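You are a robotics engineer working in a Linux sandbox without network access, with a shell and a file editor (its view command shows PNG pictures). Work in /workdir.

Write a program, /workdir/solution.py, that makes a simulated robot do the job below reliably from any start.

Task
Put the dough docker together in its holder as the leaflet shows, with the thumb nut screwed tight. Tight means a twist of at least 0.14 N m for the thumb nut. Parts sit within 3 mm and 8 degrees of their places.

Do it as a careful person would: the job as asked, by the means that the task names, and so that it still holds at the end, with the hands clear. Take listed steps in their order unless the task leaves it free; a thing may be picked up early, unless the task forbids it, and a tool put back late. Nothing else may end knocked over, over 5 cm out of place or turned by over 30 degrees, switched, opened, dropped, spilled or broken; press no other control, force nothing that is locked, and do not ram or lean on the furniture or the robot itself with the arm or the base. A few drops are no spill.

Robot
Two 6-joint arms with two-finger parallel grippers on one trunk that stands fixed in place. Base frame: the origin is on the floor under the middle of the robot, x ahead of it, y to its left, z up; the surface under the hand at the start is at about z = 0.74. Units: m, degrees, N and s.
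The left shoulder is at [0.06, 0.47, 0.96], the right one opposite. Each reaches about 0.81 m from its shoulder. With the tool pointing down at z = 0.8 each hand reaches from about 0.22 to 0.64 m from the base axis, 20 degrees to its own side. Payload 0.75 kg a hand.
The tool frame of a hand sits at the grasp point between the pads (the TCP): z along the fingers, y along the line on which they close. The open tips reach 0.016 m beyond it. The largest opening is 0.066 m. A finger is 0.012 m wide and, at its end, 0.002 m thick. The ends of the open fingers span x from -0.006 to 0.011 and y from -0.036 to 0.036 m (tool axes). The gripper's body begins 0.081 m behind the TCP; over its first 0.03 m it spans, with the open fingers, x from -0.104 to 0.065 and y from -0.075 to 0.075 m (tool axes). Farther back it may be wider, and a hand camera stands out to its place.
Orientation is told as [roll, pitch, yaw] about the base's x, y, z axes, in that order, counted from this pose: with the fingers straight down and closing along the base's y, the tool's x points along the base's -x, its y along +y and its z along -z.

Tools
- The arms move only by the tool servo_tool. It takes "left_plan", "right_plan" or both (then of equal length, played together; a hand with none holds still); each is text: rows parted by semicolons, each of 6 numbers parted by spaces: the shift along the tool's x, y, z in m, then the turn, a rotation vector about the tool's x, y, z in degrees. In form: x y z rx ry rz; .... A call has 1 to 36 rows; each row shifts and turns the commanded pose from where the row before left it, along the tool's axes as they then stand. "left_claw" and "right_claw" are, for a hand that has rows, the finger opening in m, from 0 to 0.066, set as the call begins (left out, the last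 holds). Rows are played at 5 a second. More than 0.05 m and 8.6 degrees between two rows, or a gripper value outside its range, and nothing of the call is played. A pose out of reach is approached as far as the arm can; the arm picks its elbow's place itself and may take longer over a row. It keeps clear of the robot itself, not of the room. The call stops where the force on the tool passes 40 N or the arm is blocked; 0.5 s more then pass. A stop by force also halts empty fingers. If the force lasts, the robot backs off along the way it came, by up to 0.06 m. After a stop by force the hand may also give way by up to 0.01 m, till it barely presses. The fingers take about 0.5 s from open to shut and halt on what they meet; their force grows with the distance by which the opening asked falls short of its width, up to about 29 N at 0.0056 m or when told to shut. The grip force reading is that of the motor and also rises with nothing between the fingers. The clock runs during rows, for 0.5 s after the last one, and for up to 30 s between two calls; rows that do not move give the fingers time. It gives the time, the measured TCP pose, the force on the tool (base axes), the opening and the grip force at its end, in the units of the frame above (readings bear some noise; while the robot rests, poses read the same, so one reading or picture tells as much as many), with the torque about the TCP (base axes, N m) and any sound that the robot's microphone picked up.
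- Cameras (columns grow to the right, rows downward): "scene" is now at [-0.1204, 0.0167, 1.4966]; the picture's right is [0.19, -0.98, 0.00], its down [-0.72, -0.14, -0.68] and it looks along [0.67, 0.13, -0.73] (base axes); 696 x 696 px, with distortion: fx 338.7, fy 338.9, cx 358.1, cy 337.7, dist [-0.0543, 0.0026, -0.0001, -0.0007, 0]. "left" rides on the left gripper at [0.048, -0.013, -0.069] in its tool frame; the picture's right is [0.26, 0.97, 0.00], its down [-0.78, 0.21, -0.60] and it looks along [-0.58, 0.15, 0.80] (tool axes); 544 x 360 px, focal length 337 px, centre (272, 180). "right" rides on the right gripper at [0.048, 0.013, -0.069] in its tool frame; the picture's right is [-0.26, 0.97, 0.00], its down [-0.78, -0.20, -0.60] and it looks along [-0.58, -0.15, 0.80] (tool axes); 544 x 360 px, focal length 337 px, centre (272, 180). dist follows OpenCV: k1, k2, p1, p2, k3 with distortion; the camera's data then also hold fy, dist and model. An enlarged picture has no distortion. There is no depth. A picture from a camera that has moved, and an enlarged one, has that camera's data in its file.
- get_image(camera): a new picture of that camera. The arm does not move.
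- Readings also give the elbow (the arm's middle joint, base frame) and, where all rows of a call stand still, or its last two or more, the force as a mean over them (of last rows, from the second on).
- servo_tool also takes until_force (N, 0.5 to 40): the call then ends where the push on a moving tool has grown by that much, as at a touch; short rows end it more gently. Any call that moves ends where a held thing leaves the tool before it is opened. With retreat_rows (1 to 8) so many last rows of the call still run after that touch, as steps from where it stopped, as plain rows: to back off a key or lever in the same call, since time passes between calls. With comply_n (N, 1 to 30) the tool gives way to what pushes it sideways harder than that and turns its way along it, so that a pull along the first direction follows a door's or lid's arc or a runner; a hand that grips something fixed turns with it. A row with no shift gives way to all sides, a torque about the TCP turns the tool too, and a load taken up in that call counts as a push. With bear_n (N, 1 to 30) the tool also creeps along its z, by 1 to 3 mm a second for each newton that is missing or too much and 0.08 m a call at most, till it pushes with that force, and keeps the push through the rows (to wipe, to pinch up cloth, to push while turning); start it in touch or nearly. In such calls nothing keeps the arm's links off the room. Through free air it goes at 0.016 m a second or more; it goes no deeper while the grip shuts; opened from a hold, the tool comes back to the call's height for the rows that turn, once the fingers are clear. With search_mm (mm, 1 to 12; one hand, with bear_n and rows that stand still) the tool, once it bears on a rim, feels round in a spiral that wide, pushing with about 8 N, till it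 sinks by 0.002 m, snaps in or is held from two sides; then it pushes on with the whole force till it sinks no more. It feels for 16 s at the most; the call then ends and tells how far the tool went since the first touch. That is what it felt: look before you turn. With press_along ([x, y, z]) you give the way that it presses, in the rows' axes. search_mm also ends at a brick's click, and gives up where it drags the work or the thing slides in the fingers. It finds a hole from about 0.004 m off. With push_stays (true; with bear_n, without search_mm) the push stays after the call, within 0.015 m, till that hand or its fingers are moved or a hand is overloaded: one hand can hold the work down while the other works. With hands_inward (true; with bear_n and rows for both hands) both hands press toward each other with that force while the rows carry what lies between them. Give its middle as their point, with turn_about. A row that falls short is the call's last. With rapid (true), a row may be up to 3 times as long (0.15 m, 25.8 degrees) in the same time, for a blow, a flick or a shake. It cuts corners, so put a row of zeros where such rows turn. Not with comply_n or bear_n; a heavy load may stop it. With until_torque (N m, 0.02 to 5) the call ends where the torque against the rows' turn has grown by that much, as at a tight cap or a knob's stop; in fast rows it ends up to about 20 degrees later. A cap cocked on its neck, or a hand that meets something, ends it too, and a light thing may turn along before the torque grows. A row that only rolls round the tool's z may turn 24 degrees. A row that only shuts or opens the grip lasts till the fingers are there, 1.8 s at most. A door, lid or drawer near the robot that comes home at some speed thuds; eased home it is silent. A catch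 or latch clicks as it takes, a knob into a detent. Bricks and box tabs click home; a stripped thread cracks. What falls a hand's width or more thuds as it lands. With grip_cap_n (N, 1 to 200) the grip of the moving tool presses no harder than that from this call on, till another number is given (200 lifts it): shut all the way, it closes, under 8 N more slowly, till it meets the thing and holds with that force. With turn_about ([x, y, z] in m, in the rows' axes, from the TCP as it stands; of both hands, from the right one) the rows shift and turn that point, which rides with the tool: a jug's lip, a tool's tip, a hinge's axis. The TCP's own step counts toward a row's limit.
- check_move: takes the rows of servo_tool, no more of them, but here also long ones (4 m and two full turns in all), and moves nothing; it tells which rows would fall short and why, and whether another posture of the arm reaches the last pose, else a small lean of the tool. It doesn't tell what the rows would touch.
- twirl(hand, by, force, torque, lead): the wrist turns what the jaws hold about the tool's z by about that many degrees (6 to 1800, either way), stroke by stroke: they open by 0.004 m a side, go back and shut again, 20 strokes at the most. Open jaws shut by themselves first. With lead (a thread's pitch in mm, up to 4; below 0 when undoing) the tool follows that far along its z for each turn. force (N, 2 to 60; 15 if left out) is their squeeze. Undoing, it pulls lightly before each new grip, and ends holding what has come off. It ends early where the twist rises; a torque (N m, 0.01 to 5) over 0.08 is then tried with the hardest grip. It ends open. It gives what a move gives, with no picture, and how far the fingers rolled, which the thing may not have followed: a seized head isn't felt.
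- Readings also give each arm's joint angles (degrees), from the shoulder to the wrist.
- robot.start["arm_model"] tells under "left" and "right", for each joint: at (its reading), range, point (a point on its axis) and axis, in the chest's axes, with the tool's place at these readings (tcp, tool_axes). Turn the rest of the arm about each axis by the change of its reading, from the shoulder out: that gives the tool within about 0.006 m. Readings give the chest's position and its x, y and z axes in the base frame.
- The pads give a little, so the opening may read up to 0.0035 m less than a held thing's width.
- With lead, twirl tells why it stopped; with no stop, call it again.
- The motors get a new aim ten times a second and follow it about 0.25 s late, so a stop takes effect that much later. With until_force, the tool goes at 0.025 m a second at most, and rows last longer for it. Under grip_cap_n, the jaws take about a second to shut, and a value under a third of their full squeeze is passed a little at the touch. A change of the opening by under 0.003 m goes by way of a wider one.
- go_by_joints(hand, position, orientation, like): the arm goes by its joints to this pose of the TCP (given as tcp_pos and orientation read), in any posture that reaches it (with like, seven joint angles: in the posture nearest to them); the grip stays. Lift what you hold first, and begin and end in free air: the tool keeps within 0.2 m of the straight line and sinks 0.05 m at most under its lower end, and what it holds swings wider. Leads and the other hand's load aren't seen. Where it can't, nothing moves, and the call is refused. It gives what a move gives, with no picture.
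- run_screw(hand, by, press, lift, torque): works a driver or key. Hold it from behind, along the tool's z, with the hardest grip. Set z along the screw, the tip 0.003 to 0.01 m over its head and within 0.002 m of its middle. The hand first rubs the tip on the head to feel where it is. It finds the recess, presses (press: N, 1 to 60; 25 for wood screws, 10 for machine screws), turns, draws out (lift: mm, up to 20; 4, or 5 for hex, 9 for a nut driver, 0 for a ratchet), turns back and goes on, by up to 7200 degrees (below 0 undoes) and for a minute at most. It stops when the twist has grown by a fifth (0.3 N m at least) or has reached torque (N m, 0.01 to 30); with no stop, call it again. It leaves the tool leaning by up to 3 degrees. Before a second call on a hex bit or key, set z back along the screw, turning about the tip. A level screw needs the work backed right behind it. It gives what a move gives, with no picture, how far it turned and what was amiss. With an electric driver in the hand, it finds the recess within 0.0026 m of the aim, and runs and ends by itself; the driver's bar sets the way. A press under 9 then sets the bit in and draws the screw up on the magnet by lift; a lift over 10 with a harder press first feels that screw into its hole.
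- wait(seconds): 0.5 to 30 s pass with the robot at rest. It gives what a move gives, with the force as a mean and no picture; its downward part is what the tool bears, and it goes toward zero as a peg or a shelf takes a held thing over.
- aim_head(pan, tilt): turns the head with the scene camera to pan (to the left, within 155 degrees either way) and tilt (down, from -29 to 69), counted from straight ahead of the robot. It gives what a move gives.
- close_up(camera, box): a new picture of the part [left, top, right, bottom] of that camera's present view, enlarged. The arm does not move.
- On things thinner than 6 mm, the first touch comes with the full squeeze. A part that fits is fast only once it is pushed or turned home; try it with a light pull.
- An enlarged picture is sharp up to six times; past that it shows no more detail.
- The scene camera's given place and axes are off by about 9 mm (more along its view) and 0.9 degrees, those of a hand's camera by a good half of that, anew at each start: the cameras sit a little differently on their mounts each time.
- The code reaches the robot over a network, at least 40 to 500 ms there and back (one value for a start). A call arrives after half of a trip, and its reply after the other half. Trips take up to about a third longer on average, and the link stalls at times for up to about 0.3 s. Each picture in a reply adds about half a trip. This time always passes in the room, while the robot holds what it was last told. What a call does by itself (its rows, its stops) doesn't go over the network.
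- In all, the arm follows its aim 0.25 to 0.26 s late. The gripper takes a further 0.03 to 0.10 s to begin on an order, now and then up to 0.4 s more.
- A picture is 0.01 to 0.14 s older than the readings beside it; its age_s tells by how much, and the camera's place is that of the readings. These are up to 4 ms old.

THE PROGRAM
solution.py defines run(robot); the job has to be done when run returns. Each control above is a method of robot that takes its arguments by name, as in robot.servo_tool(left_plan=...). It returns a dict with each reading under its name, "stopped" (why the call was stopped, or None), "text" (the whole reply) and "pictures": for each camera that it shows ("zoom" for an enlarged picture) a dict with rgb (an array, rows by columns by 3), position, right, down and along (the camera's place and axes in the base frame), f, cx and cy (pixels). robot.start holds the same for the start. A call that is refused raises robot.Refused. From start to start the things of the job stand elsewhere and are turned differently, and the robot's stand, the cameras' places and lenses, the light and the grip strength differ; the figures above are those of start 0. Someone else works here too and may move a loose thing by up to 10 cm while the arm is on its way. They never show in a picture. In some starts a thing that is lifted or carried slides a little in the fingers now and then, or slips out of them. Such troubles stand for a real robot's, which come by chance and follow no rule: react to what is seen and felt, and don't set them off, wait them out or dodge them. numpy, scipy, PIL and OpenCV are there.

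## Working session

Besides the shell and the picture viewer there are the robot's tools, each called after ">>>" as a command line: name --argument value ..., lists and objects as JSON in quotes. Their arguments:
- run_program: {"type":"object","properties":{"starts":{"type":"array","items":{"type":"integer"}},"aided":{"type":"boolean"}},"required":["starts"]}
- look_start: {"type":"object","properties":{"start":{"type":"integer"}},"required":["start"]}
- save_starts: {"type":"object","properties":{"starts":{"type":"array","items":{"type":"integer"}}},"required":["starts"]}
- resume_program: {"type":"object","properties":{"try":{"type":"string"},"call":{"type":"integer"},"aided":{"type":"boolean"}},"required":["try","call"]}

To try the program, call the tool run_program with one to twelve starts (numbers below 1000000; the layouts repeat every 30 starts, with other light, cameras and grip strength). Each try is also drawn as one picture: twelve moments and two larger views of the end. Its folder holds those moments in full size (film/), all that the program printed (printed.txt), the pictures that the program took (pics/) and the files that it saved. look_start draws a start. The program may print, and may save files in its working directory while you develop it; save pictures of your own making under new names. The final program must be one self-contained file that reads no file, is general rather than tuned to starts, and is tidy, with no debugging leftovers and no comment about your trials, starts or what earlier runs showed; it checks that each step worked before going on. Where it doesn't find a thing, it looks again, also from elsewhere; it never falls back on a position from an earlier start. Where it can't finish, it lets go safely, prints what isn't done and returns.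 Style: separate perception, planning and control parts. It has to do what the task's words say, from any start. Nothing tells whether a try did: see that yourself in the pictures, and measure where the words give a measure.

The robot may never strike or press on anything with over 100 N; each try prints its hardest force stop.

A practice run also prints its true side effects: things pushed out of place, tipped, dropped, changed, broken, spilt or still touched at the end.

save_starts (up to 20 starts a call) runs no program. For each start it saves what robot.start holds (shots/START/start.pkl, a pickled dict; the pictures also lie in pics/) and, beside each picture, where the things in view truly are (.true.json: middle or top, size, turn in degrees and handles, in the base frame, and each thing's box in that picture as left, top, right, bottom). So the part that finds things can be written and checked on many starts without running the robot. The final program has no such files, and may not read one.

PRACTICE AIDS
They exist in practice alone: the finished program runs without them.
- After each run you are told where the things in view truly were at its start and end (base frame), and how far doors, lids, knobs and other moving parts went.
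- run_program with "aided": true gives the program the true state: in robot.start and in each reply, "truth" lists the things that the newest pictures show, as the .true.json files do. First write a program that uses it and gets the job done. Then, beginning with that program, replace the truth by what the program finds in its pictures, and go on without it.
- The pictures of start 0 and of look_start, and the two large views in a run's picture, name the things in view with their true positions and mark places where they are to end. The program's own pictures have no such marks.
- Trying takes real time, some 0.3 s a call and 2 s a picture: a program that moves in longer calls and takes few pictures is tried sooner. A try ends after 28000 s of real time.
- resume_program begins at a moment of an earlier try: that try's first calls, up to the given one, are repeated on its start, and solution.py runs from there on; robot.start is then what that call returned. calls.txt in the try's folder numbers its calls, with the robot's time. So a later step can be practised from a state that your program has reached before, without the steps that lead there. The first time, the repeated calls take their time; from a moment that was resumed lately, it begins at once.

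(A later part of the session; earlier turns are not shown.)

```bash
cd /workdir; wc -l dev/src/*.py
```

```text
   323 dev/src/10_geometry.py
   241 dev/src/20_outline.py
   117 dev/src/22_shapes.py
   189 dev/src/24_cameras.py
   148 dev/src/26_survey.py
   358 dev/src/40_planning.py
   142 dev/src/42_strategy.py
   200 dev/src/50_control.py
   336 dev/src/52_hand.py
   123 dev/src/53_nut.py
   155 dev/src/54_survey.py
   138 dev/src/60_job.py
  2470 total
```

```bash
cd /workdir; cat dev/src/60_job.py dev/src/42_strategy.py
```

```text
# ======================================================================================
# The job
# ======================================================================================

class Job:
    """Takes one step after another, and looks over the table anew whenever one has not worked out."""

    MOST_TROUBLES = 8

    def __init__(self, robot):
        self.link = Link(robot)
        self.world = World()
        self.hands = {name: Hand(self.link, name, self.world) for name in HANDS}
        self.surveyor = Surveyor(self.link, self.world, self.hands)
        self.strategy = Strategy(self.world, {name: hand.planner for name, hand in self.hands.items()})
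        self.last_hand = self.driver = None
        self.prepared = self.tight = False
        self.setbacks = (Trouble, robot.Refused)

    def hand(self, name):
        self.last_hand = name
        return self.surveyor.work(self.hands[name])

    def prepare(self):
        """Park the arms, and find each camera's place on its hand against a plain background."""
        for hand in self.hands.values():
            hand.arm.synchronise()
            calibrated = hand.camera.calibrate()
            hand.park()
            if not calibrated and not hand.camera.calibrate():
                raise Trouble(f"the {hand.name} camera does not show the fingers")
        self.prepared = True

    def step(self):
        for part in self.world.parts:
            move = self.strategy.tidying(part)
            note("tidy", part.kind.name, mm(part.pose.p), type(move).__name__, round(move.cost, 1), mm(move.shift if isinstance(move, Drag) else move.spot)) if move else None  #DEV
            if isinstance(move, Drag):
                return self.hand(move.hand).drag(part, move)
            if isinstance(move, Relay):
                self.hand(move.grasp.hand).take(part, move.grasp)
                return self.hand(move.grasp.hand).put_down(move.spot, move.placing)
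        transfer = self.strategy.next_transfer(self.last_hand)
        if transfer is None:
            self.world.parts = [part for part in self.world.parts if part.kind is not ASSEMBLY[self.world.count]]
            raise Trouble(f"there is no {ASSEMBLY[self.world.count].name} to be had")
        hand, station, kind = self.hand(transfer.grasp.hand), transfer.station, transfer.part.kind
        note("=== part", self.world.count, kind.name, mm(transfer.part.pose.p), hand.name, "heading", dg(transfer.grasp.heading), "tilt", dg(station.tilt), "station", dg(station.heading), dg(station.stroke), "cost", round(transfer.cost, 1))  #DEV
        headings = NutDriver.headings_of(station) if kind is NUT else [station.heading]
        tips = [hand.sight_axle(kind, heading, station.tilt) for heading in headings]
        if self.world.confirmed < self.world.count:
            return self.surveyor.count_stack(self.world.count)
        yaw = self.surveyor.holder_yaw(hand) if kind is WHEEL else None
        hand.take(transfer.part, transfer.grasp)
        if kind is NUT:
            self.driver = NutDriver(hand, station, tips)
            self.driver.start()
        else:
            hand.thread(tips[0], station, yaw)

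    def empty_hands(self):
        """Put down what a hand still holds. What it has lost over the axle may have slid down it."""
        world = self.world
        for hand in self.hands.values():
            if hand.load is None:
                continue
            part = Part(hand.load.kind, hand.arm.pose @ hand.load.pose)
            if hand.still_holds():
                relay = self.strategy.relay_with(part, replace(hand.grasp, cost=0))
                if relay is None:
                    raise Trouble(f"there is no place to put the {part.kind.name} down")
                hand.put_down(relay.spot, relay.placing)
            else:
                hand.load = None
                if part.kind is not NUT and norm((part.pose.p - world.tip)[:2]) < 30 * MM:
                    self.surveyor.count_stack(world.count + 1)

    def advance(self):
        if not self.prepared:
            return self.prepare()
        if self.world.count == len(ASSEMBLY):
            self.driver.screw()
            self.tight = True
            return
        self.empty_hands()
        if not self.world.complete:
            self.surveyor.survey()
        self.step()

    def do(self):
        """Work till the nut is tight, or till one step has failed too often."""
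        troubles, reached = 0, 0
        while not self.tight:
            try:
                self.advance()
            except self.setbacks as trouble:
                note("TROUBLE", trouble)  #DEV
                print(f"Setback with {self.world.count} parts on: {trouble}.")
                troubles = troubles + 1 if self.world.count <= reached else 1
                reached = max(reached, self.world.count)
                if troubles == self.MOST_TROUBLES:
                    raise

    def straighten(self):
        """Have a hand that saw the bare axle set the frame upright again."""
        hands = [hand for hand in self.hands.values() if hand.first_sight]
        with suppress(*self.setbacks):
            self.hands[self.last_hand].leave_nut()
            self.hand(min(hands, key=lambda hand: hand.first_sight[0].cost).name).straighten()

    def withdraw(self):
        """Put down whatever is held and take both hands clear of the work."""
        with suppress(*self.setbacks):
            if self.world.count == len(ASSEMBLY):
                self.hands[self.last_hand].leave_nut()
            self.empty_hands()
        for hand in self.hands.values():
            for _ in range(3):
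                with suppress(*self.setbacks):
                    hand.park()

    def remainder(self):
        """What is still to do, in words."""
        left = [kind.name for kind in ASSEMBLY[self.world.count:]]
        return (f"put on the {', '.join(left)}; " if left else "") + "tighten the thumb nut"


def run(robot):
    job = Job(robot)
    try:
        job.do()
        job.straighten()
        print("Done: the docker is put together and its thumb nut is tight.")
    except job.setbacks as trouble:
        print(f"Not done, as {trouble}. Still to do: {job.remainder()}.")
    job.withdraw()


# ---- Choosing what to do next ----------------------------------------------------------

@dataclass
class Transfer:
    """Take a part from the table to the axle."""
    part: Part
    grasp: Grasp
    station: Station
    cost: float


@dataclass
class Relay:
    """Take a part to a handier spot on the table."""
    part: Part
    grasp: Grasp
    spot: np.ndarray
    placing: Grasp
    cost: float


class Strategy:
    """Chooses the part, the hand and the way. Parts that lie awkwardly are moved while the axle is still bare."""

    DETOUR = 2.5

    def __init__(self, world, planners):
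        self.world, self.planners = world, planners
        self._stations = {}

    def stations(self, planner, kind):
        """The usable station at each tilt. All wheels are to end with their pins in line."""
        headings = self.world.holder.yaw + (np.arange(12) + 0.5) * kind.period if kind is WHEEL else planner.HEADINGS
        key = (planner.hand, len(planner.failures), kind, *np.round(self.world.tip, 3))
        if key not in self._stations:
            tilts = planner.SCREWING_TILTS if kind is NUT else planner.THREADING_TILTS
            stations = [planner.station(kind, tilt, self.world.tip, headings) for tilt in tilts]
            self._stations[key] = {station.tilt: station for station in stations if np.isfinite(station.cost)}
        return self._stations[key]

    def transfers(self, part, solids):
        found = []
        for planner in self.planners.values():
            stations = self.stations(planner, part.kind)
            for grasp in planner.grasps(part, solids, list(stations)) if stations else ():
                found.append(Transfer(part, grasp, stations[grasp.tilt], grasp.cost + stations[grasp.tilt].cost))
        return found

    def transfer_cost(self, part, solids):
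        """By how much the best transfer of a part is worse than that of one that lies ideally."""
        ideal = min(s.cost for planner in self.planners.values() for s in self.stations(planner, part.kind).values())
        return min([transfer.cost for transfer in self.transfers(part, solids)] + [np.inf]) - ideal

    def lifts(self, part, solids):
        """All ways to take the part up, the best first."""
        grasps = [g for planner in self.planners.values() for g in planner.grasps(part, solids, planner.TILTS)]
        return sorted(grasps, key=lambda grasp: grasp.cost + (grasp.tilt / (50 * DEG)) ** 2)

    def free_spots(self, part, room):
        """Places on the table with so much room around the part, the nearest first."""
        world = self.world
        x, y = np.meshgrid(np.arange(0.25, world.leaflet.p[0], 0.02), world.holder.p[1] + np.arange(-0.34, 0.3, 0.02))
        spots = np.c_[x.ravel(), y.ravel(), np.full(x.size, TABLE_Z + part.kind.height / 2)]
        gaps = np.min([solid.distance(spots) for solid in world.solids(part)], 0)
        spots = spots[gaps > part.kind.radius + room]
        return spots[np.argsort(np.linalg.norm(spots - part.pose.p, axis=1))]

    def handy(self, kind, spots):
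        """Which spots lie well within the reach of a hand that also gets to the axle."""
        costs = [planner.reach_costs(kind, spots, [tilt]) + station.cost
                 for planner in self.planners.values() for tilt, station in self.stations(planner, kind).items()]
        return np.min(costs, 0) < np.min(costs) + 0.8

    def relay_with(self, part, grasp):
        """Where to put down a part that is held with that grasp, or None."""
        planner, world = self.planners[grasp.hand], self.world
        spots = self.free_spots(part, 30 * MM)
        strain = planner.reach_costs(part.kind, spots, [grasp.tilt])
        spots = spots[self.handy(part.kind, spots) & (strain < strain.min() + 1.5)]
        relays = []
        for spot in spots[::len(spots) // 12 + 1]:
            placed = Part(part.kind, Pose(spot))
            for placing in planner.grasps(placed, world.solids(part), [grasp.tilt]):
                onward = self.transfer_cost(placed, world.solids(part, len(STACK)))
                relays.append(Relay(part, grasp, spot, placing, grasp.cost + placing.cost / 2 + onward))
            if relays and relays[-1].cost < grasp.cost + 0.7:
                break
        return cheapest(relays)

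    def relay(self, part):
        lifts = self.lifts(part, self.world.solids(part))
        return next(filter(None, (self.relay_with(part, grasp) for grasp in lifts[:4])), None)

    def drag(self, part):
        """A way to draw the part along the table to where it can be taken up, or None."""
        world, kind = self.world, part.kind
        solids = world.solids(part)

        @cache
        def touches(planner, *lead):
            return [touch for side in (1, -1) for touch in planner.touches(part, vec(*lead), side, solids)]

        drags = []
        for direction in radial(np.arange(24) * 15 * DEG):
            way = part.pose.p + np.arange(0, 0.24, 0.01)[:, None] * direction
            gaps = np.min([solid.distance(way + 3 * MM * UP) for solid in solids], 0) - kind.radius
            blocked = np.flatnonzero(gaps < np.minimum(gaps[0] + (np.arange(len(way)) - 1) * MM, 4 * MM))
            for spot in way[4:min([len(way), *blocked]):3]:
                drag = cheapest(planner.drag(part, touches(planner, *touch_lead(kind, direction)), spot - part.pose.p, solids)
                                for planner in self.planners.values())
                if drag is None:
                    break
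                lifts = self.lifts(Part(kind, Pose(spot)), solids)
                if lifts:
                    drags.append(replace(drag, cost=drag.cost + lifts[0].cost + 8 * norm(drag.shift)))
                    if lifts[0].cost < 1:
                        break
        return cheapest(drags)

    def tidying(self, part):
        """A relay or a drag that makes the part easier to bring to the axle, or None."""
        direct = self.transfer_cost(part, self.world.solids(part, len(STACK)))
        if direct < self.DETOUR + 1:
            return None
        relay = self.relay(part)
        bound = min(direct, relay.cost + self.DETOUR) if relay else direct
        drag = self.drag(part) if bound > 3 * self.DETOUR else None
        if drag and drag.cost + self.DETOUR < bound:
            return drag
        return relay if bound < direct else None

    def next_transfer(self, hand):
        """The best transfer of the kind of part that comes next; the hand that is at work is preferred."""
        parts = [part for part in self.world.parts if part.kind is ASSEMBLY[self.world.count]]
        transfers = [transfer for part in parts for transfer in self.transfers(part, self.world.solids(part))]
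        return min(transfers, key=lambda transfer: transfer.cost - 0.5 * (transfer.grasp.hand == hand), default=None)


def cheapest(plans):
    return min((plan for plan in plans if plan and np.isfinite(plan.cost)), key=lambda plan: plan.cost, default=None)
```

```bash
cd /workdir; cat dev/src/52_hand.py
```

```text
# ---- What a hand can do ------------------------------------------------------------------

GRIP_FORCE = 12.0
HUB_GRIP_FORCE = 20.0
LIGHTEST_GRIP = 1.0


class Hand:
    """An arm with its camera and its planner. `load` is the part in its fingers, posed in the tool's frame."""

    def __init__(self, link, name, world):
        self.name, self.world = name, world
        self.arm = Arm(link, name)
        self.camera = HandCamera(link, self.arm)
        self.planner = Planner(name, self.arm.kinematics, self.camera.mount)
        self.resting = vec(25 if name == "left" else -25, 0, 92, 0, 80, 0) * DEG
        self.load = self.grasp = None
        self.tip_place = self.tip_axes = self.first_sight = None

    def travel_joints(self, goal, opening=None, without=None):
        spheres = hand_spheres(max(self.arm.opening, opening or 0))
        if self.load:
            spheres = np.vstack([spheres, load_spheres(self.load)])
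        way = self.planner.route(self.arm.joints, goal, spheres, self.world.solids(without))
        if way is None:
            raise Trouble(f"the {self.name} arm has no clear way")
        self.arm.go_through(way, opening=opening, rest=1)

    def travel(self, pose, opening=None, without=None):
        self.travel_joints(self.arm.kinematics.inverse(self.planner.within_reach(pose)), opening, without)

    def go(self, pose, speed=0.1, **options):
        self.arm.go_straight(self.planner.within_reach(pose), speed, **options)

    def settle(self, pose, tolerance, point=FINGER_END, **options):
        return self.arm.settle(self.planner.within_reach(pose), tolerance, point, **options)

    def park(self):
        if np.abs(self.arm.joints - self.resting).max() > 5 * DEG:
            self.travel_joints(self.resting, None if self.load else FULL_OPENING)

    def see(self, part, doubt, yaw_known=True):
        """The part as the camera finds it near its supposed pose, or None."""
        seen = self.camera.locate(part.kind, part.pose, doubt, yaw_known)
        return seen and Part(part.kind, Pose(self.camera.trued(seen.p, seen.axis), seen.R))

    def find(self, part):
        """The part as seen from above it. If it lies elsewhere, the world is told where, or that it is gone."""
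        seen = self.see(part, 16 * MM, yaw_known=False)
        if seen and norm((seen.pose.p - part.pose.p)[:2]) < 18 * MM:
            return seen
        self.world.parts.remove(part)
        others = [other for other in distinct(spot_parts(self.camera.whole(), self.world.fixtures())) if other.kind is part.kind]
        others.sort(key=lambda other: norm(other.pose.p - part.pose.p))
        self.world.enter([seen.on_table(), *others] if seen else others, 35 * MM)
        raise Trouble(f"the {part.kind.name} is not where it was")

    def see_closely(self, part):
        seen = self.see(part, 5 * MM) or self.see(part, 12 * MM, yaw_known=False)
        if seen is None:
            raise Trouble(f"the {part.kind.name} can't be made out from close by")
        return seen

    def take(self, part, grasp):
        """Take a part from the table and lift it."""
        kind, rise = part.kind, near_rise(part.kind) * UP
        self.planner.failures.append((part.pose.p, grasp.heading))
        hover = grasp_pose(kind, part.pose.p, tool_axes(grasp.heading, grasp.tilt)).shifted(rise + grasp.back)
        self.travel(hover, self.planner.widest_opening(hover, grasp_opening(kind), self.world.solids(part)), part)
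        seen = self.find(part)
        if kind is WHEEL:
            grasp = self.planner.squared(Part(kind, Pose(part.pose.p, seen.pose.R)), grasp, self.world.solids(part))
            note("   squared", dg(grasp.heading), dg(wrap(grasp.heading - seen.pose.yaw - 15 * DEG, WHEEL.period)))  #DEV
        axes, upright = tool_axes(grasp.heading, grasp.tilt), seen.pose.axis
        at = grasp_pose(kind, seen.pose.p, levelled(axes, upright))
        try:
            for _ in range(3):
                self.settle(at.shifted(rise), 2.5 * MM, opening=grasp_opening(kind))
                seen = self.see_closely(seen)
                upright = unit(upright + seen.pose.axis)
                at = grasp_pose(kind, seen.pose.p, levelled(axes, upright))
                if self.reach_pins(at) if kind is WHEEL else self.reach_down(at):
                    break
            else:
                raise Trouble(f"the fingers don't get down to the {kind.name}")
            self.close_on(Part(kind, Pose(seen.pose.p, turn_between(seen.pose.axis, upright) @ seen.pose.R)),
                          HUB_GRIP_FORCE if kind is WHEEL else GRIP_FORCE)
            self.grasp = grasp
            self.world.parts.remove(part)
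            self.planner.failures.pop()
        finally:
            self.go(at.shifted(rise), 0.06)
            self.go(at.shifted(rise + grasp.back))

    def reach_down(self, pose):
        """Lower the open fingers to the pose, or till they just touch the table; tell whether they are there."""
        miss = self.settle(pose, 1 * MM)
        if self.arm.push > TOUCHING - 2:
            self.go(pose.shifted((miss[2] + 0.8 * MM) * UP), 0.03, rest=1)
            miss = self.arm.pose.p - pose.p
            note("   eased", mm(miss), self.arm.reading("force"))  #DEV
        return norm(miss[:2]) < 3 * MM and miss[2] < 5.5 * MM

    def reach_pins(self, pose):
        """Lower the open fingers till they rest between a wheel's pins; tell whether they are there."""
        miss = self.settle(pose, 1 * MM)
        for depth in np.arange(1.5, 4.6, 1.5) * MM:
            if self.arm.push > TOUCHING - 2:
                break
            self.go(pose.shifted(-depth * UP), 0.03, rest=1)
            miss = self.arm.pose.p - pose.p
            note("   deeper", mm(depth), mm(miss), self.arm.reading("force"))  #DEV
        return norm(miss[:2]) < 3 * MM and miss[2] < 3.5 * MM

    def close_on(self, part, force):
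        """Shut the fingers on a part that lies between them."""
        self.arm.grip(0, force, rest=5)
        note("   grip", part.kind.name, mm(self.arm.opening), self.arm.reading("gripper_force"), self.arm.reading("force"))  #DEV
        if not self.holds(part.kind):
            self.arm.grip(grasp_opening(part.kind))
            raise Trouble(f"the fingers have not got the {part.kind.name}")
        held = self.arm.pose.inverse() @ part.pose
        self.load = Part(part.kind, Pose(held.p * vec(1, 0, 1), turn_between(held.axis, unit(held.axis * vec(1, 0, 1))) @ held.R))

    def holds(self, kind):
        return abs(self.arm.opening - kind.grip_width) < 4.5 * MM

    def still_holds(self):
        """Give the fingers time to shut, and tell whether the load is still between them."""
        self.arm.grip(0)
        return self.holds(self.load.kind)

    def check_load(self):
        """See how the part sits in the fingers now."""
        kind, tool = self.load.kind, self.arm.pose
        expected = tool @ self.load.pose
        for doubt in (4 * MM, 12 * MM) if self.holds(kind) else ():
            seen = self.camera.locate(kind, expected, doubt, yaw_known=False)
            if seen and angle_between(seen.axis, expected.axis) < 15 * DEG:
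                self.load = Part(kind, tool.inverse() @ seen)
                return
        raise Trouble(f"the {kind.name} has slipped")

    def let_go(self):
        self.arm.grip(min(grasp_opening(self.load.kind) + 4 * MM, FULL_OPENING), GRIP_FORCE, rest=3)
        self.load = None

    def let_slip(self):
        """Ease the grip till the load slips out, as fingers that spring open would set it spinning."""
        self.arm.grip(0, LIGHTEST_GRIP, rest=2)
        self.arm.grip(self.arm.opening + 0.6 * MM, rest=2)

    def holding(self, foot, axes):
        """The tool's pose, turned about as `axes`, that stands the load on that point and along its axis."""
        axes = turn_between(axes @ self.load.pose.axis, foot.axis) @ axes
        return Pose(foot.p - axes @ self.load.foot, axes)

    def put_down(self, spot, placing):
        """Stand the load on the table."""
        kind = self.load.kind
        at = self.holding(Pose(vec(*spot[:2], TABLE_Z)), tool_axes(placing.heading, placing.tilt))
        rise = near_rise(kind) * UP
        self.travel(at.shifted(rise + placing.back))
        if not self.holds(kind):
            raise Trouble(f"the {kind.name} has slipped")
        self.go(at.shifted(rise))
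        for height in np.arange(6, -13, -2.5) * MM:
            self.go(at.shifted(height * UP), 0.03, rest=1)
            note("   lower", mm(height), mm(self.arm.pose.p - at.p), self.arm.reading("force"))  #DEV
            if self.arm.push > TOUCHING - 2 and self.arm.pose.p[2] > at.p[2] + height + MM:
                break
        placed, here = self.arm.pose @ self.load.pose, self.arm.pose
        self.go(here.shifted(1 * MM * UP), 0.03, rest=1)
        self.let_go()
        self.go(here.shifted(rise), 0.06, rest=1)
        self.note_place(Part(kind, placed), 8 * MM, here.shifted(rise + placing.back))

    def note_place(self, part, doubt, retreat):
        """Tell the world where a part has come to lie, and draw back from it."""
        seen = self.see(part, doubt, yaw_known=False)
        self.go(retreat)
        if seen is None:
            raise Trouble(f"the {part.kind.name} is not where it was left")
        self.world.parts.append(seen.on_table())

    def drag(self, part, drag):
        """Move a part along the table with one fingertip."""
        rise, press = touch_rise(part.kind) * UP, (2 if part.kind is NUT else 6) * MM * UP
        self.planner.failures.append((part.pose.p, drag.heading))
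        self.travel(drag.pose(part).shifted(rise + drag.back), FULL_OPENING, part)
        seen = self.find(part)
        at = drag.pose(seen)
        try:
            self.settle(at.shifted(rise), 1.5 * MM, drag.corner)
            seen = self.see_closely(seen)
            at = drag.pose(seen)
            self.settle(at.shifted(1 * MM * UP), 1 * MM, drag.corner)
        except Trouble:
            self.go(at.shifted(rise))
            self.go(at.shifted(rise + drag.back))
            raise
        self.world.parts.remove(part)
        end = at.shifted(drag.shift + 0.3 * norm(drag.lead[:2]) * unit(drag.shift))
        try:
            self.go(end.shifted(-press), 0.03, via=[self.planner.within_reach(at.shifted(-press))], rest=1)
            note("   dragged", mm(self.arm.pose.p - at.p - drag.shift), self.arm.reading("force"))  #DEV
        finally:
            end = self.arm.pose
            self.go(end.shifted(1.5 * rise), 0.04, rest=1)
        self.note_place(Part(part.kind, seen.pose.shifted(drag.shift)), 16 * MM, end.shifted(HOVER / 2 * UP))
        self.planner.failures.pop()

    def stand_at(self, pose):
        """Bring the open hand to a pose over the axle."""
        turning = np.abs(self.arm.kinematics.inverse(pose) - self.arm.joints).max()
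        if norm(self.arm.pose.p - pose.p) > 60 * MM or turning > 70 * DEG:
            self.travel(pose.shifted(15 * MM * UP), FULL_OPENING)
        self.go(pose, opening=FULL_OPENING, rest=1)

    def sight_axle(self, kind, heading, tilt):
        """Find the axle's tip with the empty hand standing as it will with the part; at need, first from farther off."""
        world, axes = self.world, tool_axes(heading, tilt)
        guess, afar = (world.tip, True) if self.tip_place is None else (self.tip_place, False)
        self.planner.failures.append((world.tip, heading))
        for _ in range(5):
            stand = grasp_pose(kind, guess + (kind.height / 2 + 6 * MM) * UP, axes)
            self.stand_at(stand.shifted(afar * 40 * MM * unit((stand @ self.camera.mount).p - guess)))
            tip = self.camera.locate_axle(guess, (30 if afar else 12) * MM, world.count)
            if tip is None and afar:
                break
            if tip and not afar and norm(tip.p - guess) < 5 * MM:
                self.planner.failures.pop()
                return self.check_stack(tip)
            guess, afar = (tip.p, False) if tip else (guess, True)
        self.tip_place = None
        raise Trouble("the axle's tip can't be made out")

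    def check_stack(self, tip):
        """See whether the latest part has gone all the way down; give the tip's pose as the readings will have it."""
        refined = self.camera.locate_stack(tip, self.world.count) if self.world.count else None
        if refined:
            tip, self.world.confirmed = refined, self.world.count
        if refined or not self.world.count:
            self.tip_axes = tip.R
        elif self.tip_axes is not None:
            tip = Pose(tip.p, self.tip_axes)
        self.tip_place = self.camera.trued(tip.p, tip.axis)
        note("   axle", mm(self.tip_place), dg(tip.axis[:2]), "q", dg(self.arm.joints))  #DEV
        return Pose(self.tip_place, tip.R)

    def under(self, tip):
        """How far under the tip the load's foot is, and how far beside the axle."""
        off = self.arm.pose.out(self.load.foot) - tip.p
        return -off[2], norm(off[:2])

    def sink(self, tip, seat, depth):
        """Lower the load step by step till it is so far under the tip or is held up."""
        for _ in range(5):
            self.go(seat.shifted(-min(max(self.under(tip)[0], 0) + 7 * MM, depth) * UP), 0.025, rest=1)
            note("   on tip", mm(self.arm.pose.out(self.load.foot) - tip.p), self.arm.reading("force"))  #DEV
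            if self.under(tip)[0] > depth - 2 * MM or self.arm.push > TOUCHING:
                return

    def is_on_axle(self, tip):
        """Whether the load is on the axle. One that has missed it is held up, or else gives way in the fingers."""
        if self.load.kind is NUT:
            return self.under(tip)[1] < 1.8 * MM
        if self.under(tip)[0] > 7 * MM:
            self.check_load()
        depth, beside = self.under(tip)
        note("   on axle", mm(depth), mm(beside))  #DEV
        return depth > 7 * MM and beside < 5 * MM

    def set_on_tip(self, tip, station):
        """Bring the load over the axle and start it on the tip; give the pose at which it meets the tip."""
        kind, axes = self.load.kind, tool_axes(station.heading, station.tilt)
        self.travel(self.holding(tip, axes).shifted(25 * MM * UP))
        for _ in range(3):
            self.check_load()
            seat = self.holding(tip, axes)
            with suppress(Trouble):
                self.settle(seat.shifted(6.5 * MM * UP), 1 * MM, self.load.foot, slack=2.5 * MM)
                self.sink(tip, seat, (4.5 if kind is NUT else 12) * MM)
                if self.is_on_axle(tip):
                    return seat
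            self.go(seat.shifted(25 * MM * UP), 0.05, rest=1)
        self.planner.failures.append((self.world.tip, station.heading))
        raise Trouble(f"the {kind.name} does not go on the axle")

    def thread(self, tip, station, yaw):
        """Slide the load down the axle and let it go; a wheel is turned on the way so that a pin has that yaw."""
        world, kind = self.world, self.load.kind
        seat = self.set_on_tip(tip, station)
        if kind is WHEEL:
            note("   pins off", dg(wrap(yaw - (seat @ self.load.pose).yaw, kind.period)))  #DEV
            seat = seat.turned(rot_z(wrap(yaw - (seat @ self.load.pose).yaw, kind.period)), tip.p)
        room = AXLE_TOP - stack_height(world.count) - 3 * MM
        try:
            depth = self.planner.guided_depth(seat.shifted(world.tip - tip.p), room, world.fixtures())
            self.go(seat.shifted(-depth * UP), 0.05)
            note("   down", mm(self.arm.pose.p - seat.p), self.arm.reading("force"), mm(self.arm.opening))  #DEV
            if kind is WHEEL:
                self.let_slip()
        finally:
            self.let_go()
            world.count += 1
            self.go(seat.shifted(6 * MM * UP), 0.08)

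    def straighten(self):
        """The frame has play in its holder. Draw it upright by the nut, to where the bare tip was first seen."""
        station, tip = self.first_sight
        home = Part(NUT, tip.shifted((NUT.height / 2 - THREAD_END) * UP))
        at = grasp_pose(NUT, home.pose.p, tool_axes(station.heading, station.tilt))
        self.stand_at(at.shifted(12 * MM * UP))
        for _ in range(4):
            nut = self.see(home, 7 * MM, yaw_known=False)
            note("   lean", nut and mm(nut.pose.p - home.pose.p))  #DEV
            if nut is None or norm((nut.pose.p - home.pose.p)[:2]) < 1.3 * MM:
                return
            self.settle(at.shifted((nut.pose.p - home.pose.p) * LEVEL), 1.5 * MM, opening=grasp_opening(NUT), slack=2 * MM)
            self.close_on(nut, GRIP_FORCE)
            shift = (home.pose.p - self.arm.pose.out(self.load.pose.p)) * LEVEL
            self.settle(self.arm.pose.shifted(shift), 0.8 * MM, self.load.pose.p, slack=2 * MM)
            self.let_go()

    def leave_nut(self):
        if self.load:
            self.let_go()
        self.go(self.arm.pose.shifted(20 * MM * UP), 0.06)


def levelled(axes, upright):
    """Tool axes that stand to a seen upright direction as the given ones do to the vertical."""
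    return turn_between(UP, upright) @ axes
```

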